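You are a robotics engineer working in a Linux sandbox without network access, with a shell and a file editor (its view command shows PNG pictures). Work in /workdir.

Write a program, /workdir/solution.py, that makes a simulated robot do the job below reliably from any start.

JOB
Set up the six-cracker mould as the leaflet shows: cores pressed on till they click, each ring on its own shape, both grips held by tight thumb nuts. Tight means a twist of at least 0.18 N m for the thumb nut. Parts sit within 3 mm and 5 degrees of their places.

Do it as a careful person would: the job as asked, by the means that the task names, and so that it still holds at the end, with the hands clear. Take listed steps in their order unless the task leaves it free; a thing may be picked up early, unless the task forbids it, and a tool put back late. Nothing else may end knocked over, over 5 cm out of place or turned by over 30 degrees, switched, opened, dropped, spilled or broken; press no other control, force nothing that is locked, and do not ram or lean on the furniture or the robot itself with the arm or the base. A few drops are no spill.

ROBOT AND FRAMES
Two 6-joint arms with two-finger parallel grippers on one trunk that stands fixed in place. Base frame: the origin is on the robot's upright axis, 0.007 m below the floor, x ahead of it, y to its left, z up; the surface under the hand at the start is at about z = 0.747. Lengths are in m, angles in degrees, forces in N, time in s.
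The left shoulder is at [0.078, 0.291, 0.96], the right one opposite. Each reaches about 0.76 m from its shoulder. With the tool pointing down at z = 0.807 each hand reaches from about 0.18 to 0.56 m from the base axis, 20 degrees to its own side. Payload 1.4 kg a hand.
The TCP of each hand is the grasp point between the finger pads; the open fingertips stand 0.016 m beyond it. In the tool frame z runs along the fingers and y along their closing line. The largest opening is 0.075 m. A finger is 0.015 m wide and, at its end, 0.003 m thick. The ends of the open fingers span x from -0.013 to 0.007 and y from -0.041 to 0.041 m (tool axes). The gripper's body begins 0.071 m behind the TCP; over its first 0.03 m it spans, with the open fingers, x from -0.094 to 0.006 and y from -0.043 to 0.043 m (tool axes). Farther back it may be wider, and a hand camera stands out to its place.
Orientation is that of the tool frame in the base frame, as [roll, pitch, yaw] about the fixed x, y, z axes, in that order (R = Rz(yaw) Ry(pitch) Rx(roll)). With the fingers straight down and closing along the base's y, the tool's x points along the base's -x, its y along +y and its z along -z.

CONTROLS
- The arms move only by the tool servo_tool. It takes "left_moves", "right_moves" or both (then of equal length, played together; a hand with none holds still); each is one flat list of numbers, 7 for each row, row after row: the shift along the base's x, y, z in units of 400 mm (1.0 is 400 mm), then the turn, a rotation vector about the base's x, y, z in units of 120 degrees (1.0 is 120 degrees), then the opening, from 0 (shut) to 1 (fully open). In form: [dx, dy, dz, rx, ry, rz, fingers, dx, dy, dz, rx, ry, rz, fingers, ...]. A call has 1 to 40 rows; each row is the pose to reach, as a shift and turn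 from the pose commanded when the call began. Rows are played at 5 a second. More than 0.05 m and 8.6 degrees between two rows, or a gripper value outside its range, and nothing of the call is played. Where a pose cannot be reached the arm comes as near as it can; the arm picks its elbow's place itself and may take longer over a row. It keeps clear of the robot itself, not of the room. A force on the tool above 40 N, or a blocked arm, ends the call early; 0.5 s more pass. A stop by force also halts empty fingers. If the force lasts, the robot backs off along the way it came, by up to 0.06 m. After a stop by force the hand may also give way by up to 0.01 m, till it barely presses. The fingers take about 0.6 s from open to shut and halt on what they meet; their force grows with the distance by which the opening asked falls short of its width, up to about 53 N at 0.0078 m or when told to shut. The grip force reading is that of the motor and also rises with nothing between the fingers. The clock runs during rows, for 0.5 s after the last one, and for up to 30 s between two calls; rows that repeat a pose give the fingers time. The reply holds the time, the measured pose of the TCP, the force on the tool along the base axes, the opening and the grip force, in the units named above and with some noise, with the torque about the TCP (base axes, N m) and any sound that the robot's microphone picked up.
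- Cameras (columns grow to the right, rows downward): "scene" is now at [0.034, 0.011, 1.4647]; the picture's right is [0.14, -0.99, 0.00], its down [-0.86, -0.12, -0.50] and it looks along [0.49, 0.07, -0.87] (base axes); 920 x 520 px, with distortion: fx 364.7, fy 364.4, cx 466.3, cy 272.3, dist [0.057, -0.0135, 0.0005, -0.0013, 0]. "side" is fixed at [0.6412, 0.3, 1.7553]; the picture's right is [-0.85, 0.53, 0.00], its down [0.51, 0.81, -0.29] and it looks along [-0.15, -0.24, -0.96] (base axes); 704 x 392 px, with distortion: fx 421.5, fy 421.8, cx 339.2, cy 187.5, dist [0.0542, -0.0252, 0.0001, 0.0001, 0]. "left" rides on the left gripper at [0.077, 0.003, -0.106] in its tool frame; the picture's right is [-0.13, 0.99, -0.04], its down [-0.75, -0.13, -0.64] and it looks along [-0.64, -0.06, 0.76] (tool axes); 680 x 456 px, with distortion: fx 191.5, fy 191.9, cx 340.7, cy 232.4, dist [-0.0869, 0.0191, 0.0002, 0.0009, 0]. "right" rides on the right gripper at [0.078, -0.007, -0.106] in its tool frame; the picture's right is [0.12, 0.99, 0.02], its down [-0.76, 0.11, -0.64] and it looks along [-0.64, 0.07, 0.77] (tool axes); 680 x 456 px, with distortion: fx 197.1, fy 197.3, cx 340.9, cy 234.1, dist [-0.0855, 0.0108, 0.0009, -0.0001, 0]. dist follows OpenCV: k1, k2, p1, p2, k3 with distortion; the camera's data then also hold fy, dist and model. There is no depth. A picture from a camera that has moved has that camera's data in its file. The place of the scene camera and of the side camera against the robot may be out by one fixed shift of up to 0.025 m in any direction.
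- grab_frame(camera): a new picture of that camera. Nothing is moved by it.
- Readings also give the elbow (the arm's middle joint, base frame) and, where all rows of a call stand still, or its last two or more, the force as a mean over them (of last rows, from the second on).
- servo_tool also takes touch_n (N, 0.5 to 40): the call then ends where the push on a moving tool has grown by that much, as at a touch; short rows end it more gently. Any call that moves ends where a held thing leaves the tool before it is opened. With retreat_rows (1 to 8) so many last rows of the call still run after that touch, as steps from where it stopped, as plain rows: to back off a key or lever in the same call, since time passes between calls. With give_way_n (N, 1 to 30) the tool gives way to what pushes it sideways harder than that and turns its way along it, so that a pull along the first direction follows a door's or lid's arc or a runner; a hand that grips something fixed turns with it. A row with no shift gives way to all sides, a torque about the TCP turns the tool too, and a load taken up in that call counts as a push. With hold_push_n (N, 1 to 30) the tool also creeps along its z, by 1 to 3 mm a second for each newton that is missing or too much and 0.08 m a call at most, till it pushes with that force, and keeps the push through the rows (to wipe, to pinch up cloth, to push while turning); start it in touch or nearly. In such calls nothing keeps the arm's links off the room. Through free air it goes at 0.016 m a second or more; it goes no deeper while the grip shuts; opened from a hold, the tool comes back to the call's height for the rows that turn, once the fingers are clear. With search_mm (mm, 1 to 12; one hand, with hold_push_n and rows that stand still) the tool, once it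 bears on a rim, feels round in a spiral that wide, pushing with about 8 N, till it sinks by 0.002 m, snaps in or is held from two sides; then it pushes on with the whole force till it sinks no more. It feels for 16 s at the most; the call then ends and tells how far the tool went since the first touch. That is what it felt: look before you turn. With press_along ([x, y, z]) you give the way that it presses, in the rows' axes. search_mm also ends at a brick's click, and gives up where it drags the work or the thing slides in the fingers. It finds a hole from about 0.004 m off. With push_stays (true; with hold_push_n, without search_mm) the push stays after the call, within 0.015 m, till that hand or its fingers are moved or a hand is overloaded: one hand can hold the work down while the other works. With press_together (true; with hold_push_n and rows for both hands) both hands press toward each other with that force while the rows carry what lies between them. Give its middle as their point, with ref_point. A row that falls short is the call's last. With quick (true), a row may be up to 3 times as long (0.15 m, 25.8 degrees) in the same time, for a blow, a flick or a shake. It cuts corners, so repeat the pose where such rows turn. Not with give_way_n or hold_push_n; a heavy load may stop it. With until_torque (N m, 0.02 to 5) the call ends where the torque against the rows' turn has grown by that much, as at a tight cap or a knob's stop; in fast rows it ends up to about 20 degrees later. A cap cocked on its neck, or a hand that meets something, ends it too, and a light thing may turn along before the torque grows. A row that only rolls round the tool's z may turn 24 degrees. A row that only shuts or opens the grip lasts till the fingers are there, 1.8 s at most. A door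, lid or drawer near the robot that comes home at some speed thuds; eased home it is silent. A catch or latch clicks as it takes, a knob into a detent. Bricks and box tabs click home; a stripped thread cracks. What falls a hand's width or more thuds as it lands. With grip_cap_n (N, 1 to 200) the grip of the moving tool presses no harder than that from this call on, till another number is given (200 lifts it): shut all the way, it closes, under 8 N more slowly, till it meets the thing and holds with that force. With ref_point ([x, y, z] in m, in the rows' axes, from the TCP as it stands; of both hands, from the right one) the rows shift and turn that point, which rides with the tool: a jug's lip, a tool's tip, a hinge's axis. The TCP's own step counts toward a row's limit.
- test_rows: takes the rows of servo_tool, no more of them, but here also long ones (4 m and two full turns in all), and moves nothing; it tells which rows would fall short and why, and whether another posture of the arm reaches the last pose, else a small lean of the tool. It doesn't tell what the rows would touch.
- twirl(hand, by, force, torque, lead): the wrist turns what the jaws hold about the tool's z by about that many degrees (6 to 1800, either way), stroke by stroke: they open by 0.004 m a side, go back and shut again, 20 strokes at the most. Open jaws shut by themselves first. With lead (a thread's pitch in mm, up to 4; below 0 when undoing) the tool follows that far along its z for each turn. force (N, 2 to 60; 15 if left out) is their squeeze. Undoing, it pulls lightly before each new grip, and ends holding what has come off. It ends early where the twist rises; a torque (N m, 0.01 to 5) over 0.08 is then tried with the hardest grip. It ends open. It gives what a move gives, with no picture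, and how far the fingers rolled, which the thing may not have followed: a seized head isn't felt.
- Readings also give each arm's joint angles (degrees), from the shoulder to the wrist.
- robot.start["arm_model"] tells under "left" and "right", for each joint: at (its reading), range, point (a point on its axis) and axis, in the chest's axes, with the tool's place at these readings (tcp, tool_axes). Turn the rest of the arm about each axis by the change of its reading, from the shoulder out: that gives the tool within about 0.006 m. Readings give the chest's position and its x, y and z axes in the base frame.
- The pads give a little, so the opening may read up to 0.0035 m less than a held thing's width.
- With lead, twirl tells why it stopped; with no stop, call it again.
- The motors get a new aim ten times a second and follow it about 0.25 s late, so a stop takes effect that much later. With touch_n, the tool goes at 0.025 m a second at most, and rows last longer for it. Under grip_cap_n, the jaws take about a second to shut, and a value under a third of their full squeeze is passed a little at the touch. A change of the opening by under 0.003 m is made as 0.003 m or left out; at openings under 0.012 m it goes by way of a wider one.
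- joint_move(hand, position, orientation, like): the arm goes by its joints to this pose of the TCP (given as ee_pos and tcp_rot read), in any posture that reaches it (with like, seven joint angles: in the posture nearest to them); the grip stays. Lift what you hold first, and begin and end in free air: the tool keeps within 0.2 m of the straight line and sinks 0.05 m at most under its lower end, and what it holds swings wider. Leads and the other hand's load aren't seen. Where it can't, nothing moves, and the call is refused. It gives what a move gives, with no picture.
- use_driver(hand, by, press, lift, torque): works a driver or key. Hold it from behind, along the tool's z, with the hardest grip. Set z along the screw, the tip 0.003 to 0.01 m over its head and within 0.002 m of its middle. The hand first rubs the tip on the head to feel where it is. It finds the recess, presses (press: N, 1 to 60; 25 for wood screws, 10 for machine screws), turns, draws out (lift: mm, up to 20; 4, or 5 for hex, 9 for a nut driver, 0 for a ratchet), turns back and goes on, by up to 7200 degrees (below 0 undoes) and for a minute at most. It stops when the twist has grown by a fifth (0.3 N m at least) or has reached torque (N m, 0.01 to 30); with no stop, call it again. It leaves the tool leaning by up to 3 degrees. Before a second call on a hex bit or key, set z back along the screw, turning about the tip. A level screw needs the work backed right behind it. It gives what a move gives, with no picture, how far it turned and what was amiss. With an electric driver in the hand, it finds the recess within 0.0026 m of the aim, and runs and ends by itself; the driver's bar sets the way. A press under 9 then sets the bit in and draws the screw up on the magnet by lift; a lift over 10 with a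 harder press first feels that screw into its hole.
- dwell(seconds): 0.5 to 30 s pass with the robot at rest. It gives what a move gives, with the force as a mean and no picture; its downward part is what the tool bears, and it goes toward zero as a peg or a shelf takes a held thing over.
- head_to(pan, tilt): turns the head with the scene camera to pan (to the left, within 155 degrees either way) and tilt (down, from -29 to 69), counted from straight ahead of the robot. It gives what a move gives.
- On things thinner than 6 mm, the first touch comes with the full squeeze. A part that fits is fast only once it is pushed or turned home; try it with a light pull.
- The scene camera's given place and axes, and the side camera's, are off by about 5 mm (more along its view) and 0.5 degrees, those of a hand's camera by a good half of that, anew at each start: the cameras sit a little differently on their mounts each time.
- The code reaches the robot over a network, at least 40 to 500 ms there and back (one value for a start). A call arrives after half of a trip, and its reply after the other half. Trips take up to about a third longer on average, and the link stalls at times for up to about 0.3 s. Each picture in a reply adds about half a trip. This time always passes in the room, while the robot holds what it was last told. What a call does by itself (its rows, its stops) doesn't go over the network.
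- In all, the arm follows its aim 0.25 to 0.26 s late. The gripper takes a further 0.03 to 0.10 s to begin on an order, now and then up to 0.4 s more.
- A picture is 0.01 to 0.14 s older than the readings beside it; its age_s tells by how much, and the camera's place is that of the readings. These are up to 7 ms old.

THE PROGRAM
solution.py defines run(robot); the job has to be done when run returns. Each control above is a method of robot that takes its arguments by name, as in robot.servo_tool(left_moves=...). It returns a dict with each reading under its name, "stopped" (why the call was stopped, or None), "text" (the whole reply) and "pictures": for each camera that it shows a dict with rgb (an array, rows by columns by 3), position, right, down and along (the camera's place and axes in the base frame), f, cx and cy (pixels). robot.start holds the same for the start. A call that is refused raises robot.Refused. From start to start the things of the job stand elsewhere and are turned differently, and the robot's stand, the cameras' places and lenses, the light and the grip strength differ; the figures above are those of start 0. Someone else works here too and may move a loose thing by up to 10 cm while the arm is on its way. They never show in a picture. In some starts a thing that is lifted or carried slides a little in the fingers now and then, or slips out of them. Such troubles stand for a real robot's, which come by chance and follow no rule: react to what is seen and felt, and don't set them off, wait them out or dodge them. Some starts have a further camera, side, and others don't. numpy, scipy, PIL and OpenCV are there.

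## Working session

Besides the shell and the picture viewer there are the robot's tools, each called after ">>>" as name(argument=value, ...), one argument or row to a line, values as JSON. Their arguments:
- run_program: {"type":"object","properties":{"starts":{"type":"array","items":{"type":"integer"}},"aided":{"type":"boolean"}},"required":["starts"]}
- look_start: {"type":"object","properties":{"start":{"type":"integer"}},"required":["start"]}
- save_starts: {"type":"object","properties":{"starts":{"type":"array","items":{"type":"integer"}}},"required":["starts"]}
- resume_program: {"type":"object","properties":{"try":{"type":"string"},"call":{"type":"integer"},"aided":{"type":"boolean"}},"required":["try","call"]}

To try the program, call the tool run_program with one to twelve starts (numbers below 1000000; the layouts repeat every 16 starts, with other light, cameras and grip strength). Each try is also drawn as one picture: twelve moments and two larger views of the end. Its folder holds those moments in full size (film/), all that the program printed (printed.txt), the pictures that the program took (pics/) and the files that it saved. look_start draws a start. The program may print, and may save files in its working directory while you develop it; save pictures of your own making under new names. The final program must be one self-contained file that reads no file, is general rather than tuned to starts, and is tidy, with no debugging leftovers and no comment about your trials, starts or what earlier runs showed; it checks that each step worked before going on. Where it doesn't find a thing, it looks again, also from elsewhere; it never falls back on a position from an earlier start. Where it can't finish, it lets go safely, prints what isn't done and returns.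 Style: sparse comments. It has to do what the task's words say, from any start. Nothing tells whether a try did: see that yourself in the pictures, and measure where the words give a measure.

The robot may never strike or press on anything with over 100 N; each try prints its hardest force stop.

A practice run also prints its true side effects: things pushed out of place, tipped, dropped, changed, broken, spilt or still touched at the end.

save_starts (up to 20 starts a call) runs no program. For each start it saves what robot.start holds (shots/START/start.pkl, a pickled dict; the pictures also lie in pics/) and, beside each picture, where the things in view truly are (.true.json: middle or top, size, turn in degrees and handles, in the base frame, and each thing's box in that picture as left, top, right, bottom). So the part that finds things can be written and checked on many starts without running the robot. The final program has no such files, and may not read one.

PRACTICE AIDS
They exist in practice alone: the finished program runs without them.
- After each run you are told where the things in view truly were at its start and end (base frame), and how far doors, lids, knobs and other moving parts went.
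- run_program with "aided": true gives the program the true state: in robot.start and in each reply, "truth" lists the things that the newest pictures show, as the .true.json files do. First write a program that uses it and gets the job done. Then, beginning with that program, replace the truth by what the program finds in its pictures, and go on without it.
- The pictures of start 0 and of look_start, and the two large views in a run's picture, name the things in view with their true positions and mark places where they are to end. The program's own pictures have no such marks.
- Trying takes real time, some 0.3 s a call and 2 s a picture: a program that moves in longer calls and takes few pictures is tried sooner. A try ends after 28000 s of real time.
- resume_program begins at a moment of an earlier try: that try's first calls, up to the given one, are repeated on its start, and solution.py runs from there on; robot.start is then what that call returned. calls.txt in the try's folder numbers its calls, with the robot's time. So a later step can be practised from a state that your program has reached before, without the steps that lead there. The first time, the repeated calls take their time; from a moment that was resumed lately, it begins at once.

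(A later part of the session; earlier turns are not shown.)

```bash
cd /workdir && cat dev/src/a_geometry.py dev/src/b_vision.py
```

```text
"""Sets up the six-cracker mould: cores, rings, grips and thumb nuts, in the leaflet's order."""
import itertools

import cv2
import numpy as np
from scipy.ndimage import gaussian_filter1d
from scipy.optimize import least_squares
from scipy.spatial import ConvexHull
from scipy.spatial.transform import Rotation

rad, deg, norm = np.radians, np.degrees, np.linalg.norm
UP = np.array([0.0, 0.0, 1.0])


class Trouble(Exception):
    """A step did not work; it may be tried again."""


# ---------------------------------------------------------------- poses

def rot_x(a):
    c, s = np.cos(a), np.sin(a)
    return np.array([[1, 0, 0], [0, c, -s], [0, s, c]])


def rot_y(a):
    c, s = np.cos(a), np.sin(a)
    return np.array([[c, 0, s], [0, 1, 0], [-s, 0, c]])


def rot_z(a):
    c, s = np.cos(a), np.sin(a)
    return np.array([[c, -s, 0], [s, c, 0], [0, 0, 1]])


def rot(vector):
    return cv2.Rodrigues(np.array(vector, float))[0]


def rotvec(R):
    return Rotation.from_matrix(R).as_rotvec()


def pose(p=(0, 0, 0), R=np.eye(3)):
    T = np.eye(4)
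    T[:3, :3], T[:3, 3] = R, p
    return T


def inv(T):
    return pose(-T[:3, :3].T @ T[:3, 3], T[:3, :3].T)


def apply(T, X):
    return np.asarray(X, float) @ T[:3, :3].T + T[:3, 3]


def shifted(T, d):
    return pose(T[:3, 3] + d, T[:3, :3])


def turned(T, vector, about):
    R = rot(vector)
    return pose(about + R @ (T[:3, 3] - about), R @ T[:3, :3])


def blend(A, B, t):
    return pose(A[:3, 3] + t * (B[:3, 3] - A[:3, 3]), rot(t * rotvec(B[:3, :3] @ A[:3, :3].T)) @ A[:3, :3])


def wrap(a, period=2 * np.pi):
    return (a + period / 2) % period - period / 2


def heading(a):
    return np.array([np.cos(a), np.sin(a), 0.0])


def angle_of(v):
    return np.arctan2(v[1], v[0])


def yaw_of(T):
    return angle_of(T[:, 0])


def tilt_of(T):
    return np.arccos(np.clip(T[2, 2], -1, 1))


def hand_axes(azimuth, lean):
    """Closing line level, camera behind the fingers, which lean towards the azimuth."""
    return rot_z(azimuth) @ rot_y(np.pi - lean)


# ---------------------------------------------------------------- arm kinematics

JOINT_MIN = rad([-148, -88, 2, -88, -88, -118])
JOINT_MAX = rad([173, 118, 175, 88, 88, 118])
UPPER_ARM, FOREARM, WRIST = 0.264, np.array([-0.06, 0, 0.245]), 0.074
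TOOL = np.array([0.044, 0, 0.1663])


def arm_root(side):
    return np.array([0.06, -0.3 * side, 0.96])


def chain(side, q):
    """Tool pose, and the axis and a point of each joint."""
    R = rot_z(side * q[0])
    points = [arm_root(side)]
    axes = [side * UP, R[:, 1], R[:, 1], R[:, 1]]
    for link, angle in (([0.02, 0, 0], q[1]), ([0, 0, UPPER_ARM], q[2]), (FOREARM, q[3])):
        points.append(points[-1] + R @ link)
        R = R @ rot_y(angle)
    points += [points[-1] + WRIST * R[:, 2]] * 2
    axes.append(side * R[:, 0])
    R = R @ rot_x(side * q[4])
    axes.append(side * R[:, 2])
    R = R @ rot_z(side * q[5])
    return pose(points[-1] + R @ TOOL, R), np.array(axes), np.array(points)


def forward(side, q):
    return chain(side, q)[0]


def jacobian(side, q, point):
    _, axes, points = chain(side, q)
    return np.hstack([np.cross(axes, point - points), axes]).T


def inverse(side, T):
    """Elbow-up joint angles for a tool pose, or None where it is too far."""
    w = T[:3, 3] - T[:3, :3] @ TOOL - arm_root(side)
    base = angle_of(w)
    M = rot_z(-base) @ T[:3, :3]
    pitch = np.arctan2(M[0, 2], M[2, 2]) % (2 * np.pi)
    r = np.hypot(w[0], w[1]) - 0.02 - WRIST * np.sin(pitch)
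    z = w[2] - WRIST * np.cos(pitch)
    fore = norm(FOREARM)
    c = (r * r + z * z - UPPER_ARM ** 2 - fore ** 2) / (2 * UPPER_ARM * fore)
    if abs(c) > 1:
        return None
    bend = np.arccos(c)
    shoulder = np.arctan2(r, z) - np.arctan2(fore * np.sin(bend), UPPER_ARM + fore * c)
    elbow = bend + np.arctan2(-FOREARM[0], FOREARM[2])
    return np.array([side * base, shoulder, elbow, pitch - shoulder - elbow,
                     -side * np.arcsin(np.clip(M[1, 2], -1, 1)), side * np.arctan2(M[1, 0], M[1, 1])])


# ---------------------------------------------------------------- shapes

class Prism:
    """Upright prism over a convex outline, hollow if it has a wall."""

    def __init__(self, colour, sides, width, low, high, wall=0.0, length=None, centre=(0, 0), turn=0.0):
        self.colour, self.low, self.high, self.wall = colour, low, high, wall
        angles = turn + 2 * np.pi * np.arange(sides) / sides
        self.normals = np.c_[np.cos(angles), np.sin(angles), np.zeros(sides)]
        half = np.full(sides, width / 2)
        half[1::2] = (length or width) / 2
        self.offsets = half + self.normals[:, :2] @ centre
        self.centre = np.array([*centre, (low + high) / 2])
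        self.walls = [(1, self.offsets, self.corners(self.offsets))]
        if wall:
            self.walls.append((-1, self.offsets - wall, self.corners(self.offsets - wall)))
        rim = self.walls[0][2]
        self.points = np.vstack([rim + low * UP, rim + high * UP])
        self.radius = norm(self.points - self.centre, axis=1).max()

    def corners(self, offsets):
        a, b = np.roll(self.normals, 1, 0), self.normals
        da, db = np.roll(offsets, 1), offsets
        det = a[:, 0] * b[:, 1] - a[:, 1] * b[:, 0]
        return np.c_[(da * b[:, 1] - db * a[:, 1]) / det, (db * a[:, 0] - da * b[:, 0]) / det, 0 * det]

    def silhouette(self, eye, step):
        """Points along the outline seen from eye, and the outward direction across the line of sight."""
        starts, ends, outs = [], [], []
        for sign, offsets, corners in self.walls:
            n = sign * self.normals
            facing = n @ eye > sign * offsets
            following = np.roll(corners, -1, 0)
            for z, cap, seen in ((self.high, UP, eye[2] > self.high), (self.low, -UP, eye[2] < self.low)):
                edge = facing != seen
                starts.append(corners[edge] + z * UP)
                ends.append(following[edge] + z * UP)
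                outs.append(n[edge] + cap)
            edge = (facing != np.roll(facing, 1)) & (sign > 0) & (self.high > self.low)
            starts.append(corners[edge] + self.low * UP)
            ends.append(corners[edge] + self.high * UP)
            outs.append((n + np.roll(n, 1, 0))[edge])
        starts, runs, outs = np.vstack(starts), np.vstack(ends) - np.vstack(starts), np.vstack(outs)
        lengths = norm(np.cross(runs, starts - eye), axis=1) / norm(starts - eye, axis=1) + 1e-9
        total = np.cumsum(lengths)
        s = np.arange(step / 2, total[-1], step)
        i = np.searchsorted(total, s)
        X = starts[i] + runs[i] * (1 - (total[i] - s) / lengths[i])[:, None]
        out = np.cross(runs[i], X - eye)
        return X, out * (np.sign((out * outs[i]).sum(1)) / norm(out, axis=1))[:, None]

    def hit(self, eye, X):
        """Where the rays from eye through X first meet the prism: 1 at X, infinite for a miss."""
        def span(normals, offsets):
            rate = (X - eye) @ normals.T + 1e-15
            t = (offsets - normals @ eye) / rate
            return np.where(rate < 0, t, -np.inf).max(1), np.where(rate > 0, t, np.inf).min(1)

        first, last = span(np.vstack([self.normals, UP, -UP]), np.r_[self.offsets, self.high, -self.low])
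        if self.wall:
            enter, leave = span(self.normals, self.offsets - self.wall)
            first = np.where((enter < first) & (first < leave), leave, first)
        return np.where((first <= last) & (first > 0), first, np.inf)

    def distance(self, X):
        side = (X @ self.normals.T - self.offsets).max(-1)
        if self.wall:
            side = np.maximum(side, -self.wall - side)
        cap = np.maximum(X[..., 2] - self.high, self.low - X[..., 2])
        return np.where((side > 0) & (cap > 0), np.hypot(side, cap), np.maximum(side, cap))


# ---------------------------------------------------------------- pictures

# Each colour is a stretch in (red against green, yellow against blue), as logarithms.
COLOURS = {
    "white": [(0.0, 0.0), (0.02, 0.06)],
    "board": [(0.22, 0.45), (0.28, 0.62)],
    "table": [(-0.30, -0.25), (-0.35, -0.60)],
    "green": [(-0.35, 0.25), (-0.55, 0.65)],
    "pink": [(0.45, -0.05), (1.00, -0.10)],
    "yellow": [(0.12, 1.00), (0.30, 1.50)],
    "brown": [(0.62, 0.45), (0.85, 0.75)],
}
GROUNDS = ("white", "board", "table")
CHROMA_STEP, CHROMA_BINS = 0.025, 160
GAMMA = 1.3


def chroma(rgb, white):
    L = np.log(rgb / white + 8)
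    return np.stack([L[..., 0] - L[..., 1], (L[..., 0] + L[..., 1]) / 2 - L[..., 2]], -1)


class Palette:
    """What the colours of the job look like to one camera."""

    def __init__(self):
        self.white = np.ones(3, np.float32)
        self.colours = {name: np.array(ends) for name, ends in COLOURS.items()}
        self.update()

    def update(self):
        axis = (np.arange(CHROMA_BINS) - CHROMA_BINS / 2 + 0.5) * CHROMA_STEP
        grid = np.stack(np.meshgrid(axis, axis, indexing="ij"), -1)
        far = {}
        for name, (a, b) in self.colours.items():
            t = np.clip((grid - a) @ (b - a) / ((b - a) @ (b - a)), 0, 1)
            far[name] = norm((grid - a - t[..., None] * (b - a)) * [1.4, 1], axis=-1)
        self.tables = {}
        for name, own in far.items():
            other = np.min([d * (1 if n in GROUNDS else 2) for n, d in far.items() if n != name], 0)
            self.tables[name] = np.clip(0.5 + 1.2 * (other - own) / (other + own + 1e-6), 0, 1).astype(np.float32).ravel()


class View:
    """A picture and the pose of its camera. Pixels that the robot itself hides are blind."""

    def __init__(self, picture, T, palette):
        self.rgb = np.asarray(picture["rgb"], np.float32)
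        self.T, self.palette = T, palette
        self.focal = np.array([picture["f"], picture.get("fy", picture["f"])])
        self.middle = np.array([picture["cx"], picture["cy"]])
        self.dist = np.array(picture.get("dist", np.zeros(5)), float)
        self.blind = np.zeros(self.rgb.shape[:2], np.float32)
        self.maps, self.bins = {}, None

    @property
    def eye(self):
        return self.T[:3, 3]

    def project(self, X):
        c = (X - self.eye) @ self.T[:3, :3]
        depth = np.maximum(c[..., 2], 1e-4)
        x, y = c[..., 0] / depth, c[..., 1] / depth
        k1, k2, p1, p2, k3 = self.dist
        r = np.minimum(x * x + y * y, 6.0)
        g = 1 + r * (k1 + r * (k2 + r * k3))
        u = np.stack([x * g + 2 * p1 * x * y + p2 * (r + 2 * x * x), y * g + 2 * p2 * x * y + p1 * (r + 2 * y * y)], -1)
        return np.where((r < 6)[..., None], u, 9 * u / norm(u + 1e-9, axis=-1, keepdims=True)) * self.focal + self.middle

    def on_level(self, pixels, z):
        """The points at height z that these pixels show."""
        u = (np.array(pixels, float).reshape(-1, 1, 2) - self.middle) / self.focal
        rays = np.c_[cv2.undistortPoints(u, np.eye(3), self.dist)[:, 0], np.ones(len(u))] @ self.T[:3, :3].T
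        return self.eye + rays * ((z - self.eye[2]) / np.minimum(rays[:, 2], -0.02))[:, None]

    def pixel_size(self, point):
        return norm(point - self.eye) / self.focal[0]

    def sample(self, image, pixels, outside=0.0):
        grid = pixels.astype(np.float32).reshape(-1, pixels.shape[-2], 2)
        if not grid.size:
            return np.zeros(pixels.shape[:-1] + image.shape[2:], np.float32)
        values = cv2.remap(image, grid, None, cv2.INTER_LINEAR, borderValue=outside)
        return values.reshape(pixels.shape[:-1] + image.shape[2:])

    def sees(self, pixels):
        return self.sample(self.blind, pixels, 1.0) < 0.01

    def likeness(self, colour):
        """For each pixel, from 0 to 1, how much it has that colour."""
        if self.bins is None:
            cell = np.clip(chroma(self.rgb, self.palette.white) / CHROMA_STEP + CHROMA_BINS / 2, 0, CHROMA_BINS - 1)
            self.bins = cell[..., 0].astype(int) * CHROMA_BINS + cell[..., 1].astype(int)
        if colour not in self.maps:
            self.maps[colour] = self.palette.tables[colour][self.bins]
            if colour == "white":
                self.maps[colour] *= np.clip(self.rgb[..., 1] / 30 - 1, 0, 1)
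        return self.maps[colour]

    def repaint(self):
        self.maps, self.bins = {}, None

    def mask(self, X, margin):
        """The pixels that a convex body ahead of the camera covers."""
        hull = cv2.convexHull(self.project(X).round().astype(np.int32))
        image = cv2.fillConvexPoly(np.zeros(self.blind.shape, np.uint8), hull, 1)
        return cv2.polylines(image, [hull], True, 1, 2 * margin) > 0

    def cover(self, X, margin):
        """The same for a body that may reach behind the camera."""
        between = np.linspace(X[:, None], X[None], 9).reshape(-1, 3)
        local = (between - self.eye) @ self.T[:3, :3]
        ahead = between[2.3 * local[:, 2] > norm(local[:, :2], axis=1)]
        return self.mask(ahead, margin) if len(ahead) >= 3 else np.zeros(self.blind.shape, bool)

    def hide(self, X, margin):
        self.blind[self.cover(X, margin)] = 1

    def blobs(self, colour, least):
        count, _, stats, centres = cv2.connectedComponentsWithStats(
            ((self.likeness(colour) > 0.5) & (self.blind == 0)).astype(np.uint8))
        keep = [i for i in range(1, count) if stats[i, cv2.CC_STAT_AREA] >= least]
        return centres[keep], stats[keep, cv2.CC_STAT_AREA]


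# ---------------------------------------------------------------- fitting shapes to pictures

def outline(view, shape, T, others=(), gap=2.5):
    """The visible outline of a shape at pose T: points and directions in its own frame, and colours."""
    eye = apply(inv(T), view.eye)
    parts = []
    for prism in shape:
        size = view.pixel_size(apply(T, prism.centre))
        X, out = prism.silhouette(eye, max(gap * size, min(prism.radius / 12, 0.006)))
        if prism.wall:
            keep = np.isinf(prism.hit(eye, X + 1.5 * size * out))
            X, out = X[keep], out[keep]
        parts.append((X, out * size, np.full(len(X), prism.colour, object)))
    X, out, colours = (np.concatenate(p) for p in zip(*parts))
    world = apply(T, X - out)
    sight = world - view.eye
    keep = np.ones(len(X), bool)
    for other, place in others:
        local, local_eye = apply(inv(place), world), apply(inv(place), view.eye)
        for prism in other:
            near = norm(np.cross(apply(place, prism.centre) - view.eye, sight), axis=1) < prism.radius * norm(sight, axis=1)
            if near.any():
                keep[near] &= prism.hit(local_eye, local[near]) > 1
    return X[keep], out[keep], colours[keep]


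def contrast(view, edge, T, shifts=np.zeros((1, 3)), depth=1.5):
    """How well an outline parts its colour from the rest, for each shift; and the share that is in view."""
    X, out, colours = edge
    total, seen = np.zeros(len(shifts)), np.zeros(len(shifts))
    for colour in set(colours):
        own = colours == colour
        inner, outer = (view.project(apply(T, X[own] + s * depth * out[own]) + shifts[:, None]) for s in (-1, 1))
        visible = view.sees(inner) & view.sees(outer)
        like = view.likeness(colour)
        total += ((view.sample(like, inner) - view.sample(like, outer)) * visible).sum(1)
        seen += visible.sum(1)
    return total / np.maximum(seen, 0.5 * len(X) + 1), seen / (len(X) + 1e-9)


def search(view, shape, poses, radius, others=()):
    """The best of these poses, each shifted level by up to radius."""
    size = view.pixel_size(poses[0][:3, 3])
    step = max(1.5 * size, radius / 10)
    axis = np.arange(-np.ceil(radius / step), np.ceil(radius / step) + 1) * step
    shifts = np.array([(x, y, 0) for x in axis for y in axis if np.hypot(x, y) <= radius + step / 2])
    found = []
    for T in poses:
        scores = contrast(view, outline(view, shape, T, others, 4), T, shifts, max(1.5, 0.8 * step / size))[0]
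        found.append((scores.max(), shifted(T, shifts[scores.argmax()])))
    return sorted(found, key=lambda f: -f[0])


def find_edges(view, edge, T, reach):
    """Looks for the true edge across each point of an outline, up to reach pixels away."""
    X, out, colours = edge
    at = view.project(apply(T, X))
    along = view.project(apply(T, X + 0.1 * np.cross(out, (X - apply(inv(T), view.eye))) / norm(T[:3, 3] - view.eye))) - at
    across = np.c_[along[:, 1], -along[:, 0]] / (norm(along, axis=1, keepdims=True) + 1e-12)
    across *= np.sign(((view.project(apply(T, X + out)) - at) * across).sum(1))[:, None]
    steps = np.arange(-reach - 5, reach + 5.1, 0.5)
    lines = at[:, None] + steps[:, None] * across[:, None]
    like = np.zeros(lines.shape[:2])
    for colour in set(colours):
        like[colours == colour] = view.sample(view.likeness(colour), lines[colours == colour])
    sums = np.cumsum(like, 1)
    middle = np.arange(10, len(steps) - 10)
    drop = (sums[:, middle - 1] - sums[:, middle - 6] - sums[:, middle + 5] + sums[:, middle]) / 5
    best = (drop * (1 - 0.3 * (steps[middle] / reach) ** 2)).argmax(1)
    rows = np.arange(len(X))
    near = middle[best][:, None] + np.arange(-10, 11)
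    window = lines[rows[:, None], near]
    rgb = view.sample(view.rgb, window) ** GAMMA * 255 ** (1 - GAMMA)

    # The edge is placed by the part of the inner colour that shading of the outer one cannot produce.
    inner, outer = rgb[:, 4:7].mean(1), rgb[:, -6:-2].mean(1) + 1
    shade = outer / norm(outer, axis=1, keepdims=True)
    brighter = ((inner - outer) * shade).sum(1, keepdims=True) * shade
    hue = inner - outer - brighter
    signal = hue + brighter / (1 + (norm(hue, axis=1, keepdims=True) / 6) ** 4)
    slope = -gaussian_filter1d(np.einsum("nsc,nc->ns", rgb, signal), 1.6, order=1, mode="nearest")
    peak = slope[:, 6:-6].argmax(1) + 6
    before, top, after = (slope[rows, peak + i] for i in (-1, 0, 1))
    where = steps[near[rows, peak]] + 0.25 * (after - before) / np.maximum(2 * top - before - after, 1e-6)
    good = (drop[rows, best] > 0.35) & view.sees(window[:, 6:-6]).all(1) & (top >= np.maximum(before, after))
    return X[good], (at + where[:, None] * across)[good], across[good]


def twisted(T, d):
    return pose(T[:3, 3] + d[:3], rot(d[3:]) @ T[:3, :3])


def difference(A, B):
    return np.r_[A[:3, 3] - B[:3, 3], rotvec(A[:3, :3] @ B[:3, :3].T)]


class Fit:
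    """Pose of a shape fitted to the edges in some views, held near a prior by sigma (shift, then turn)."""

    def __init__(self, views, shape, T, sigma, others=(), reaches=(5, 3, 2), prior=None):
        prior, stiffness = T if prior is None else prior, np.diag(1 / np.array(sigma, float) ** 2)
        for reach in reaches:
            edges = [outline(view, shape, T, others) for view in views]
            marks = [find_edges(view, edge, T, reach) for view, edge in zip(views, edges)]

            def misses(P):
                return np.concatenate([((v.project(apply(P, X)) - at) * n).sum(1) for v, (X, at, n) in zip(views, marks)])

            for _ in range(3):
                miss = misses(T)
                J = np.stack([misses(twisted(T, 1e-5 * d)) - miss for d in np.eye(6)], 1) / 1e-5
                weight = 1 / (1 + (miss / (0.25 * reach)) ** 2) / (0.5 * reach) ** 2
                self.information = J.T @ (J * weight[:, None])
                T = twisted(T, -np.linalg.solve(self.information + stiffness,
                                                J.T @ (weight * miss) + stiffness @ difference(T, prior)))
        self.T = T
        self.count = int((abs(miss) < 0.8).sum())
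        self.share = self.count / (sum(len(edge[0]) for edge in edges) + 1e-9)
        self.score, self.seen = np.mean([contrast(v, edge, T) for v, edge in zip(views, edges)], 0)[:, 0]
        self.merit = (self.score + self.share / max(self.seen, 0.5)) / 2
```

```bash
cd /workdir && cat dev/src/c_parts.py dev/src/d_arm.py
```

```text
# ---------------------------------------------------------------- the parts, at their nominal size

PAD_PLACES = [("green", 0.040, 0.078), ("pink", 0.040, 0.0), ("yellow", 0.040, -0.078),
              ("yellow", -0.040, 0.078), ("pink", -0.040, 0.0), ("green", -0.040, -0.078)]
SIDES = {"green": 4, "pink": 6, "yellow": 32}
PAD_WIDTH = {"green": 0.0408, "pink": 0.0429, "yellow": 0.0444}
PAD_TURN = {"green": 0.0, "pink": np.pi / 6, "yellow": 0.0}
RING_WIDTH = {"green": 0.052, "pink": 0.054, "yellow": 0.0566}
PLATE_TOP, PLATE_FOOT, PIN_TOP, STUD_TOP, STUD_Y = -0.006, -0.022, 0.010, 0.023, 0.146
BOARD_THICKNESS = 0.009
COUNTS = {"grip": 2, "green": 2, "pink": 2, "yellow": 2, "nut": 2, "core": 6}


def part_shape(kind, k):
    """A loose part about its middle, as it stands in the mould. A core's hole is at its lower end."""
    if kind == "core":
        return [Prism("white", 24, k * 0.018, k * -0.013, k * 0.013)]
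    if kind == "nut":
        return [Prism("yellow", 24, k * 0.026, k * -0.004, k * 0.0055)]
    if kind == "grip":
        return [Prism("brown", 4, k * 0.130, k * -0.010, k * 0.010, length=k * 0.036)]
    return [Prism(kind, SIDES[kind], k * RING_WIDTH[kind], k * -0.010, k * 0.010, k * 0.0027, turn=PAD_TURN[kind])]


def plate_shape(k):
    return [Prism("white", 4, k * 0.17, k * PLATE_FOOT, k * PLATE_TOP, length=k * 0.32)]


def pad_tops(k):
    """The coloured tops, in the plate's frame: origin between them, x away from the robot."""
    return [Prism(c, SIDES[c], k * PAD_WIDTH[c], 0, 0, centre=(k * x, k * y), turn=PAD_TURN[c]) for c, x, y in PAD_PLACES]


def find_plate(view, z, k, slack, others=()):
    """Pose of the plate from any two of its pads, or None. slack: how wrong the camera's pose may be, about 0.1 to 1."""
    shape, spots = pad_tops(k), {}
    for colour in SIDES:
        centres, areas = view.blobs(colour, 25)
        places = view.on_level(centres, z) if len(centres) else np.zeros((0, 3))
        spots[colour] = [p for p, a in zip(places, areas) if 0.1 < a * (view.pixel_size(p) / 0.04) ** 2 < 4]
    guesses = []
    for (c1, *p1), (c2, *p2) in itertools.combinations(PAD_PLACES, 2):
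        model = k * np.array([p1 + [0], p2 + [0]])
        for a, b in itertools.product(spots[c1], spots[c2]):
            stretch = norm(b - a) / norm(model[1] - model[0])
            R = rot_z(angle_of(b - a) - angle_of(model[1] - model[0]))
            if abs(stretch - 1) < 0.1 + 0.25 * slack and R[0, 0] > 0:
                origin = (a + b) / 2 - stretch * R @ model.mean(0)
                pads = [(c, origin + stretch * k * R @ [x, y, 0]) for c, x, y in PAD_PLACES]
                support = sum(max([0] + [1 - norm(p - s) / 0.025 for s in spots[c]]) for c, p in pads)
                guesses.append((support, pose(view.eye + (origin - view.eye) / stretch, R)))
    sigma = [0.05, 0.05, 0.05, 0.08 * slack, 0.08 * slack, 0.2]
    reaches = (10, 7, 5, 3, 2) if slack > 0.5 else (5, 3, 2)
    fits = [Fit([view], shape, T, sigma, others, reaches) for support, T in sorted(guesses, key=lambda g: -g[0])[:3] if support > 2.4]
    best = max(fits, key=lambda f: f.share, default=None)
    return best if best and best.share > 0.35 else None


# ---------------------------------------------------------------- arms

STIFFNESS = np.array([80.0, 80, 80, 10, 10, 10])
FULL_GAP = 0.075
SLIDING_LAG = rad([0.24, 0.8, 0.2, 0.2, 0.38, 0.34])
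FINGER = np.array([(0.007, 0, 0.015), (-0.004, 0, 0.015), (0.007, 0.003, 0.015), (0.009, 0.022, -0.057),
                   (0.009, 0.023, -0.072), (0.009, 0, -0.072), (-0.06, 0, -0.07), (-0.06, 0.023, -0.07)])
PALM = np.array(list(itertools.product((0.008, -0.09), (-0.045, 0.045), (-0.068, -0.11))))
WRIST_BLOCK = np.array(list(itertools.product((-0.012, -0.075), (-0.032, 0.032), (-0.10, -0.19))))


def weight_torques(side, q):
    """Rough torque of gravity on the pitching joints and the wrist."""
    upper, fore, hand = q[1], q[1] + q[2], q[1] + q[2] + q[3]
    wrist = 1.3 * np.sin(hand) - 0.07 * np.cos(hand)
    elbow = wrist + 4.1 * np.sin(fore - 0.24)
    return np.array([0, elbow + 7 * np.sin(upper), elbow, wrist, 0.5 * np.sin(q[4]) * np.cos(np.pi - hand) * -1, 0])


def camera_pose(picture):
    u, _, v = np.linalg.svd(np.array([picture["right"], picture["down"], picture["along"]], float).T)
    return pose(picture["position"], u @ v)


def servo(paths, **options):
    """Plays a list of joint aims for each of one or two arms."""
    arms = list(paths)
    for first in range(0, len(paths[arms[0]]), 40):
        moves = {arm.name + "_moves": arm.rows(paths[arm][first:first + 40]) for arm in arms}
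        reply = arms[0].robot.servo_tool(**moves, **options)
        for arm in arms:
            arm.aim = np.array(paths[arm][first:first + 40][-1])
            arm.read(reply)
            if reply["stopped"]:
                arm.aim, arm.aim_known = arm.q.copy(), False
        if reply["stopped"]:
            break
    return reply


class Arm:
    """One arm. Its joints are soft: aim is what they are told, q what the motors read, tool where the hand truly is."""

    def __init__(self, robot, name):
        self.robot, self.name, self.side = robot, name, {"left": -1, "right": 1}[name]
        self.root = arm_root(self.side)
        self.errors, self.lag = np.zeros(24), SLIDING_LAG.copy()
        self.held, self.hold = None, None
        self.palette, self.mount = Palette(), None
        self.read(robot.start)
        self.aim, self.aim_known = self.q.copy(), False
        self.opening = min(self.gap, FULL_GAP)

    def read(self, reply):
        def value(key):
            return np.array(reply[f"{self.name}_{key}"], float)

        q = rad(np.delete(value("joint angles"), 2) - [0, 0, 0, 0, 90, 0])
        T = pose(value("ee_pos"), Rotation.from_euler("xyz", value("tcp_rot"), degrees=True).as_matrix())
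        weight = np.array([10.0, 10, 10, 1, 1, 1])
        A = np.vstack([jacobian(self.side, q, T[:3, 3]) * weight[:, None], np.eye(6)])
        self.q = q + np.linalg.lstsq(A, np.r_[weight * difference(T, forward(self.side, q)), np.zeros(6)], rcond=None)[0]
        self.gap = float(value("finger_gap"))

    @property
    def drive(self):
        return np.clip((self.aim - self.q) / rad(0.1), -1, 1)

    @property
    def camera_mount(self):
        return twisted(self.mount, self.errors[6:12])

    def joint_error(self, q, drive):
        """True angles minus readings: offsets, backlash and bending under the arm's weight."""
        offset, _, backlash, bending = self.errors.reshape(4, 6)
        return offset - backlash * drive + bending * weight_torques(self.side, q)

    def true_pose(self, q, drive):
        return forward(self.side, q + self.joint_error(q, drive))

    @property
    def tool(self):
        return self.true_pose(self.q, self.drive)

    def bearing(self, point):
        return angle_of(point[:3] - self.root)

    def distance(self, point):
        return norm((point[:3] - self.root)[:2])

    def joints_for(self, T, spare=0.0, drive=0):
        q = inverse(self.side, T)
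        if q is None or q[2] < rad(24) + 2 * spare:
            return None
        q = q - self.joint_error(q, drive)
        return q if (q > JOINT_MIN + spare).all() and (q < JOINT_MAX - spare).all() else None

    def rows(self, path):
        start = forward(self.side, self.aim)
        steps = [difference(forward(self.side, q), start) for q in path]
        return [float(x) for d in steps for x in (*d[:3] / 0.4, *deg(d[3:]) / 120, self.opening / FULL_GAP)]

    def paced(self, curve, speed):
        """Joint aims along curve(0..1), at up to speed metres a second and easing in and out."""
        poses = [forward(self.side, curve(t)) for t in np.linspace(0, 1, 9)]
        steps = np.array([difference(b, a) for a, b in zip(poses, poses[1:])])
        length = 8 * max(norm(steps[:, :3], axis=1).max(), 0.3 * norm(steps[:, 3:], axis=1).max())
        count = int(np.ceil(1.25 * length / (0.2 * speed))) + 1
        times = np.arange(1, count + 1) / count
        return [curve(t - 0.25 * np.sin(2 * np.pi * t) / (2 * np.pi)) for t in times]

    def reset_aim(self):
        """After a stop the aim is unknown; a joint move to where the arm stands sets it anew."""
        if self.aim_known:
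            return
        T = forward(self.side, self.q)
        try:
            reply = self.robot.joint_move(hand=self.name, position=T[:3, 3].tolist(),
                                          orientation=Rotation.from_matrix(T[:3, :3]).as_euler("xyz", degrees=True).tolist())
        except self.robot.Refused:
            return
        self.aim, self.aim_known = self.q.copy(), not reply["stopped"]
        self.read(reply)

    def swing(self, q, speed=0.2):
        self.reset_aim()
        start = self.aim.copy()
        return servo({self: self.paced(lambda t: start + t * (q - start), speed)})

    def solve(self, T, drive=0):
        q = self.joints_for(T, rad(-2), drive)
        if q is None:
            raise Trouble("a pose is out of reach")
        return q

    def glide(self, T, speed=0.12):
        self.reset_aim()
        start = self.true_pose(self.aim, 0)
        return servo({self: self.paced(lambda t: self.solve(blend(start, T, t)), speed)})

    def run_up(self, T, point):
        """A step of the joints that lowers the point straight by about 3 cm with every joint turning, so that none sticks."""
        J = jacobian(self.side, self.solve(T), point)
        step = rad([1.0, 2.8, 2.3, 0, 0, 2.0])
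        step[3:5] = np.linalg.solve(J[:2, 3:5], -J[:2] @ step)
        return step, -J[2] @ step

    def land(self, T, point=None, height=0.03, rows=4, learn=False):
        """Comes down to a pose from straight above it, allowing for the joints' friction."""
        self.reset_aim()
        step, drop = self.run_up(T, T[:3, 3] if point is None else point)
        way = np.sign(step)
        goal = self.solve(T, way) + way * self.lag
        top, start = goal - step * height / drop - way * self.lag, self.aim.copy()
        path = self.paced(lambda t: start + t * (top - start), 0.15) + list(np.linspace(top + way * self.lag, goal, rows + 1)[1:])
        reply = servo({self: path})
        if learn and not reply["stopped"]:
            self.lag = np.clip(self.lag + 0.2 * (way * (goal - self.q) - self.lag), 0.3 * SLIDING_LAG, 2 * SLIDING_LAG)
        return reply

    def pushing(self, q, point, force):
        """The aim at which the arm, held up at q, bears on the point with this force."""
        return q + jacobian(self.side, q + self.joint_error(q, 0), point)[:3].T @ force / STIFFNESS

    def fingers(self, opening, force=200):
        self.opening = float(np.clip(opening, 0, FULL_GAP))
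        return servo({self: [self.aim] * 3}, grip_cap_n=force)

    def shoot(self):
        picture = self.robot.grab_frame(camera=self.name)["pictures"][self.name]
        if self.mount is None:
            self.mount = inv(forward(self.side, self.q)) @ camera_pose(picture)
        return picture, self.q, self.drive, self.gap

    def view(self, picture, q, drive, gap):
        tool = self.true_pose(q, drive)
        view = View(picture, tool @ self.camera_mount, self.palette)
        view.tool = tool
        for side in (-1, 1):
            view.hide(apply(tool, (FINGER + [0, gap / 2, 0]) * [1, side, 1]), 2)
        for block in (PALM, WRIST_BLOCK):
            view.hide(apply(tool, block), 4)
        return view

    def look(self):
        return self.view(*self.shoot())
```

```bash
cd /workdir && cat dev/src/e_calib.py dev/src/f_bench.py dev/src/h_job.py
```

```text
# ---------------------------------------------------------------- self-calibration on the plate

FINGER_TIP = np.array([0.0039, 0.0011, 0.0147])
ARM_MEAN = rad(np.r_[np.zeros(12), 0.09, 0, 0, 0, 0.04, 0, 0, 0, 0, 0.2, 0, 0])
ARM_SIGMA = np.r_[rad([1, 0.7, 0.7, 3, 3, 3]), [0.003] * 3, rad([0.35] * 3), rad([0.1, 0.02, 0.02, 0.05, 0.1, 0.1]),
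                  rad([0.001, 0.02, 0.05, 0.2, 0.15, 0.001])]


def finger_tips(gap):
    return (FINGER_TIP + [0, gap / 2, 0]) * [[1, -1, 1], [1, 1, 1]]


def find_finger_tips(views, gap):
    """Pixels of the two open finger tips: they are what stays dark in all the views."""
    view, found = views[0], []
    for tip, root in zip(finger_tips(gap), finger_tips(gap + 0.008) - [0.004, 0, 0.033]):
        a, b = view.project(apply(view.tool, [tip, root]))
        unit = (a - b) / norm(a - b) * view.focal[0] / 200
        along, across = np.arange(-22, 16, 0.2), np.arange(-20, 20, 0.2)
        grid = a + along[:, None, None] * unit + across[:, None] * [-unit[1], unit[0]]
        patch = np.percentile([v.sample(v.rgb, grid)[..., 1] for v in views], 70, axis=0)
        dark = patch < (np.percentile(patch[:40], 15) + np.median(patch[-50:])) / 2
        labels = cv2.connectedComponents(dark.astype(np.uint8))[1]
        finger = labels == np.bincount(labels[0], dark[0], 2).argmax()
        end = np.nonzero(finger.any(1))[0].max()
        if not 15 <= end < len(along) - 5:
            return None
        found.append(grid[end, int(round(np.nonzero(finger[end - 15:end + 1])[1].mean()))])
    return np.array(found)


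class Sighting:
    """The plate as a hand's camera saw it, and the joint readings at that time."""

    def __init__(self, arm, shot, view, fit, k):
        self.arm, self.q, self.drive = arm, shot[1], shot[2]
        self.seen = inv(view.T) @ fit.T
        self.seen[:3, 3] /= k
        axes = np.kron(np.eye(2), view.T[:3, :3])
        lever = np.eye(6)
        lever[:3, 3:] = -np.cross(np.eye(3), self.seen[:3, 3])
        spread = np.linalg.inv(6 * axes.T @ fit.information @ axes + 1e-3 * np.eye(6))
        self.weight = np.linalg.inv(np.linalg.cholesky(spread + lever @ np.diag([5e-4] * 3 + [2e-3] * 3) ** 2 @ lever.T))

    def miss(self, plate, k):
        camera = self.arm.true_pose(self.q, self.drive) @ self.arm.camera_mount
        return self.weight @ difference(inv(camera) @ plate, pose(k * self.seen[:3, 3], self.seen[:3, :3]))


def calibrate(sightings, tips, plate):
    """Fits the errors of the arms and their cameras; returns the plate's pose and the scale of the parts."""
    arms = list({s.arm: None for s in sightings})

    def misses(x, arm):
        arm.errors = x[5:].reshape(len(arms), -1)[arms.index(arm)]
        rows = [s.miss(pose(x[:3], rot_z(x[3])), x[4]) for s in sightings if s.arm is arm]
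        if arm in tips:
            lens, gap, pixels = tips[arm]
            rows.append((lens.project(apply(lens.T @ inv(arm.camera_mount), finger_tips(gap))) - pixels).ravel() / 0.5)
        return np.concatenate(rows)

    x = np.r_[plate[:3, 3], yaw_of(plate), 1.0, np.tile(ARM_MEAN, len(arms))]
    mean, stiffness = x.copy(), np.diag(np.r_[[0.1] * 5, np.tile(ARM_SIGMA, len(arms))] ** -2.0)
    for softness in (1000, 30, 8, 3, 3, 3):
        A, b = stiffness.copy(), stiffness @ (x - mean)
        for i, arm in enumerate(arms):
            own = np.r_[:5, 5 + i * len(ARM_SIGMA) + np.arange(len(ARM_SIGMA))]
            miss = misses(x, arm)
            J = np.stack([misses(x + 1e-6 * d, arm) - miss for d in np.eye(len(x))[own]], 1) / 1e-6
            weight = 1 / (1 + (miss / softness) ** 2)
            A[np.ix_(own, own)] += J.T @ (J * weight[:, None])
            b[own] += J.T @ (weight * miss)
        x = x - np.linalg.solve(A, b)
    if max(np.median(abs(misses(x, arm))) for arm in arms) > 2:
        raise Trouble("the hands' cameras disagree with the joints")
    return pose(x[:3], rot_z(x[3])), x[4]


# ---------------------------------------------------------------- what lies where

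class Part:
    def __init__(self, kind, k, T):
        self.kind, self.shape, self.T, self.seat = kind, part_shape(kind, k), T, None
        self.body = self.shape[0]
        self.half_height = k * 0.0075 if kind == "nut" else self.body.high
        self.half_width = self.body.offsets.min()

    @property
    def middle(self):
        return self.T[:3, 3]

    @property
    def lying(self):
        return self.kind == "core" and abs(self.T[2, 2]) < 0.7

    @property
    def points(self):
        return apply(self.T, self.body.points)


class Bench:
    """The plate, the board under it and the loose parts, as last seen."""

    def __init__(self, plate, k):
        self.plate, self.k, self.parts = plate, k, []
        self.board, self.board_half = plate @ pose(k * np.array([-0.1, 0, PLATE_FOOT])), k * np.array([0.185, 0.275])

    def inset(self, X):
        """How far inside the board's edge these points are."""
        return (self.board_half - abs(apply(inv(self.board), X)[..., :2])).min(-1)

    def over_plate(self, X, margin=0.0):
        return (abs(apply(inv(self.plate), X)[..., :2]) < self.k * np.array([0.085, 0.16]) + margin).all(-1)

    def level(self, X):
        return self.board[2, 3] - self.k * BOARD_THICKNESS * (self.inset(X) < 0)

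    def board_corners(self, margin=0.0):
        return apply(self.board, [(*(self.board_half + margin) * s, 0) for s in ((1, 1), (-1, 1), (-1, -1), (1, -1))])

    def solids(self, but=None):
        return [(plate_shape(self.k), self.plate)] + [(p.shape, p.T) for p in self.parts if p is not but]

    def learn_colours(self, views):
        """Sets a camera's white by the grey plate, and its other colours by the things found so far."""
        def pixels(X):
            return np.vstack([v.sample(v.rgb, v.project(X))[v.sees(v.project(X))] for v in views])

        def field(xs, ys, z):
            return pixels(apply(self.plate, self.k * np.array(list(itertools.product(xs, ys, [z])))))

        def hue(rgb):
            return np.median(chroma(rgb, palette.white), 0)

        palette = views[0].palette
        grey = field(np.linspace(-0.07, 0.07, 9), (-0.12, -0.039, 0.039, 0.12), PLATE_TOP)
        palette.white = np.median((grey + 1) / (grey.mean(1, keepdims=True) + 1), 0).astype(np.float32)
        board = hue(field(np.linspace(-0.26, -0.11, 16), np.linspace(-0.22, 0.22, 30), PLATE_FOOT))
        around = field(np.linspace(-0.35, 0.2, 40), np.linspace(-0.35, 0.35, 40), PLATE_FOOT)
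        table = hue(around[chroma(around, palette.white).sum(1) < -0.35])
        palette.colours.update(board=np.array([0.85 * board, 1.15 * board]), table=np.array([0.8 * table, 1.3 * table]),
                               brown=board + [(0.28, -0.05), (0.6, 0.1)])
        for colour in ("brown", *SIDES):
            rgb = [np.zeros((0, 3))]
            for view, part in itertools.product(views, [p for p in self.parts if p.body.colour == colour]):
                X, out, _ = outline(view, part.shape, part.T, self.solids(part))
                at = view.project(apply(part.T, X - 0.004 * out / norm(out, axis=1, keepdims=True)))
                rgb.append(view.sample(view.rgb, at)[view.sees(at)])
            rgb = np.vstack(rgb)
            if len(rgb) > 30:
                ends = palette.colours[colour]
                purity = chroma(rgb, palette.white) @ (ends[0] - board)
                own = hue(rgb[purity > np.percentile(purity, 30)])
                pads = [field((x - 0.012, x + 0.012), (y - 0.012, y + 0.012), 0) for c, x, y in PAD_PLACES if c == colour]
                palette.colours[colour] = np.array([own, hue(np.vstack(pads)) if pads else 1.3 * own])
        palette.update()
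        for view in views:
            view.repaint()

    def find_board(self, view):
        """Fits the board's rectangle to where it borders on the table."""
        view.maps["wood"] = 1 - view.likeness("table")
        bounds = []
        for axis, sign, start, span in ((0, 1, 0.05, (-0.24, 0.24)), (0, -1, 0.18, (-0.24, 0.24)),
                                        (1, 1, 0.2, (-0.22, 0.06)), (1, -1, 0.2, (-0.22, 0.06))):
            steps = sign * np.arange(start, start + 0.22, 0.002)
            grid = np.full((len(steps), 50, 3), self.k * PLATE_FOOT)
            grid[..., axis], grid[..., 1 - axis] = steps[:, None], np.linspace(*span, 50)
            at = view.project(apply(self.plate, grid))
            table = (view.sample(view.likeness("table"), at) * view.sees(at)).sum(1) / (view.sees(at).sum(1) + 1)
            bounds.append(steps[np.argmax(table > 0.5 * table.max())])
        bounds = np.reshape(bounds, (2, 2))
        T, half = self.plate @ pose([*bounds.mean(1), self.k * PLATE_FOOT]), (bounds[:, 0] - bounds[:, 1]) / 2
        for reach in (6, 3, 2):
            shape = [Prism("wood", 4, 2 * half[0], -self.k * BOARD_THICKNESS, 0, length=2 * half[1])]
            X, at, across = find_edges(view, outline(view, shape, T, self.solids()), T, reach)

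            def misses(d):
                moved = apply(T @ pose([*d[:2], 0], rot_z(d[2])), X * [*(1 + d[3:] / half), 1])
                return np.r_[((view.project(moved) - at) * across).sum(1), d / 0.03]

            d = least_squares(misses, np.zeros(5), loss="soft_l1", f_scale=0.3).x
            T, half = T @ pose([*d[:2], 0], rot_z(d[2])), half + d[3:]
        self.board, self.board_half = T, half

    def rest_poses(self, view, part, pixel):
        """The ways a part can lie so that its middle shows at this pixel."""
        period, step = {"grip": (180, 5), "green": (90, 10), "pink": (60, 10)}.get(part.kind, (1, 1))
        ways = [(rot_z(a), part.half_height) for a in rad(np.arange(0, period, step))]
        if part.kind == "core":
            ways += [(rot_z(a) @ rot_y(np.pi / 2), part.half_width) for a in rad(np.arange(0, 180, 15))]
        level = self.level(view.on_level(pixel, self.board[2, 3] + 0.005)[0])
        return [pose(view.on_level(pixel, level + height)[0], R) for R, height in ways]

    def match(self, view, part, pixel, radius):
        """The best fit of a part near this pixel."""
        others = self.solids(part)
        found = search(view, part.shape, self.rest_poses(view, part, pixel), radius, others)
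        fits = []
        for upright in (True, False):
            for score, T in [f for f in found if (f[1][2, 2] > 0.5) == upright][:1]:
                if score < 0.2:
                    continue
                height = part.half_height if upright else part.half_width
                for _ in range(2):
                    T = pose(view.on_level(view.project(T[:3, 3]), self.level(T[:3, 3]) + height)[0], T[:3, :3])
                inset = self.inset(apply(T, part.body.points))
                astride = inset.max() > -0.003 and self.inset(T[:3, 3]) < (0.018 if part.kind in SIDES else 0.005)
                sigma = [0.01, 0.01, 0.004, 0.2, 0.2, 0.5] if astride else [0.01, 0.01, 0.0004, 0.003, 0.003, 0.5]
                fits.append(Fit([view], part.shape, T, sigma, others, (4, 3, 2) if view.pixel_size(T[:3, 3]) < 0.0015 else (2, 2)))
        return max(fits, key=lambda f: f.merit, default=None)

    def detect(self, view, kind, margin):
        """Fits of this kind of part to all that the known things leave unexplained, the best first."""
        part, fits = Part(kind, self.k, None), []
        free = view.cover(self.board_corners(margin), 0) & (view.blind == 0) & (view.likeness(part.body.colour) > 0.5)
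        for shape, T in self.solids():
            free &= ~view.mask(apply(T, shape[0].points), 1)
        for _ in range(3):
            known = len(fits)
            core = free.astype(np.uint8)
            if not part.body.wall:
                core = cv2.morphologyEx(core, cv2.MORPH_OPEN, np.ones((3, 3), np.uint8))
            for left, top, width, height, area in cv2.connectedComponentsWithStats(core)[2][1:]:
                pixel = (left + (width - 1) / 2, top + (height - 1) / 2)
                size = view.pixel_size(view.on_level(pixel, self.board[2, 3])[0])
                if area * size ** 2 < 0.2 * part.body.radius * part.half_width:
                    continue
                fit = self.match(view, part, pixel, min(abs(size * max(width, height) / 2 - part.body.radius) + 0.008, 0.07))
                if fit and fit.merit > 0.3 and not self.over_plate(fit.T[:3, 3]) and all(norm(fit.T[:3, 3] - T[:3, 3]) > 1.6 * part.half_width
                                                   for T in [f.T for f in fits] + [p.T for p in self.parts]):
                    fits.append(fit)
                    free &= ~view.mask(apply(fit.T, part.body.points), 1)
                else:
                    free[top:top + height, left:left + width] &= width * height > 2500
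            if len(fits) == known:
                break
        return sorted(fits, key=lambda f: -f.merit)

    def survey(self, view, margin=0.07):
        """Finds all the parts that are not yet in the mould."""
        self.parts = [p for p in self.parts if p.seat is not None]
        for kind, count in COUNTS.items():
            wanted = count - sum(p.kind == kind for p in self.parts)
            for fit in self.detect(view, kind, margin)[:wanted] if wanted else []:
                self.parts.append(Part(kind, self.k, fit.T))
                self.parts[-1].merit = fit.merit


# ---------------------------------------------------------------- the job

# Reach, bearing off the plate, height, azimuth, lean and roll of the views in which a hand gets to know its errors.
CALIBRATION_VIEWS = [
    (0.50, 0, 0.15, 0, 35, 0), (0.58, 0, 0.12, 0, 45, 0), (0.50, 18, 0.11, -50, 30, 20), (0.44, 12, 0.10, -30, 15, 0),
    (0.38, 25, 0.10, -45, 5, 0), (0.36, 0, 0.17, 0, 35, 0), (0.42, -12, 0.10, 30, 15, 0), (0.50, -14, 0.11, 45, 30, -20),
    (0.53, 0, 0.09, 0, 20, 25), (0.44, 0, 0.08, 0, 0, 0), (0.38, -10, 0.08, 75, -5, 0), (0.52, 5, 0.08, -10, 15, -25)]
WORK_HEIGHT = 0.775


class Cell:
    """The robot at the bench: what it sees and how it gets about."""

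    def __init__(self, robot):
        self.robot, self.arms = robot, [Arm(robot, "left"), Arm(robot, "right")]
        self.palette, self.head_error = Palette(), np.eye(4)
        self.bench, self.centre = None, np.array([0.6, 0, WORK_HEIGHT])

    def park(self, arm):
        outward = np.clip(rad(30) - arm.side * arm.bearing(self.centre), 0, rad(50))
        q = np.r_[-outward, rad([-15, 90, 65, 0, 0])]
        if abs(arm.q - q).max() > rad(4):
            arm.swing(q)

    def overview(self):
        picture = self.robot.grab_frame(camera="scene")["pictures"]["scene"]
        return View(picture, self.head_error @ camera_pose(picture), self.palette)

    def get_bearings(self):
        for arm in self.arms:
            arm.opening = FULL_GAP
            self.park(arm)
        view = self.overview()
        fit = find_plate(view, WORK_HEIGHT, 1, 0.15)
        self.centre = view.on_level(view.project(fit.T[:3, 3]), WORK_HEIGHT)[0]
        for arm in self.arms:
            self.park(arm)
        self.robot.head_to(pan=float(deg(angle_of(self.centre))), tilt=55.0)
        self.hands = [arm for arm in self.arms if arm.distance(self.centre) < 0.8]
        shots, sightings, tips = {}, [], {}
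        for arm in self.hands:
            shots[arm] = []
            for reach, off, height, azimuth, lean, roll in CALIBRATION_VIEWS:
                bearing = arm.bearing(self.centre) - arm.side * rad(off)
                place = (arm.root + min(reach, arm.distance(self.centre) - 0.02) * heading(bearing)) * [1, 1, 0]
                axes = hand_axes(bearing - arm.side * rad(azimuth), rad(lean)) @ rot_z(arm.side * rad(roll))
                q = arm.joints_for(pose(place + (WORK_HEIGHT + height) * UP, axes))
                if q is not None and not arm.swing(q)["stopped"]:
                    shots[arm].append(arm.shoot())
            self.park(arm)
            views = [arm.view(*shot) for shot in shots[arm]]
            pixels = find_finger_tips(views, arm.gap)
            if pixels is not None:
                tips[arm] = (views[0], arm.gap, pixels)
            for shot, view in zip(shots[arm], views):
                fit = find_plate(view, WORK_HEIGHT, 1, 1)
                if fit:
                    sightings.append(Sighting(arm, shot, view, Fit([view], pad_tops(1), fit.T, [1] * 6, reaches=(2, 2)), 1))
                    plate = fit.T
        self.bench = bench = Bench(*calibrate(sightings, tips, plate))
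        view = self.overview()
        fit = find_plate(view, bench.plate[2, 3], bench.k, 0.15)
        level = pose(fit.T[:3, 3], rot_z(yaw_of(fit.T)))
        fit = Fit([view], pad_tops(bench.k), level, [0.03] * 3 + [1e-4, 1e-4, 0.1], reaches=(2, 2))
        self.head_error = bench.plate @ inv(fit.T)
        view.T = self.head_error @ view.T
        for _ in range(2):
            bench.learn_colours([view])
            bench.find_board(view)
            bench.survey(view)
        for arm in self.hands:
            bench.learn_colours([arm.view(*shot) for shot in shots[arm]])
```

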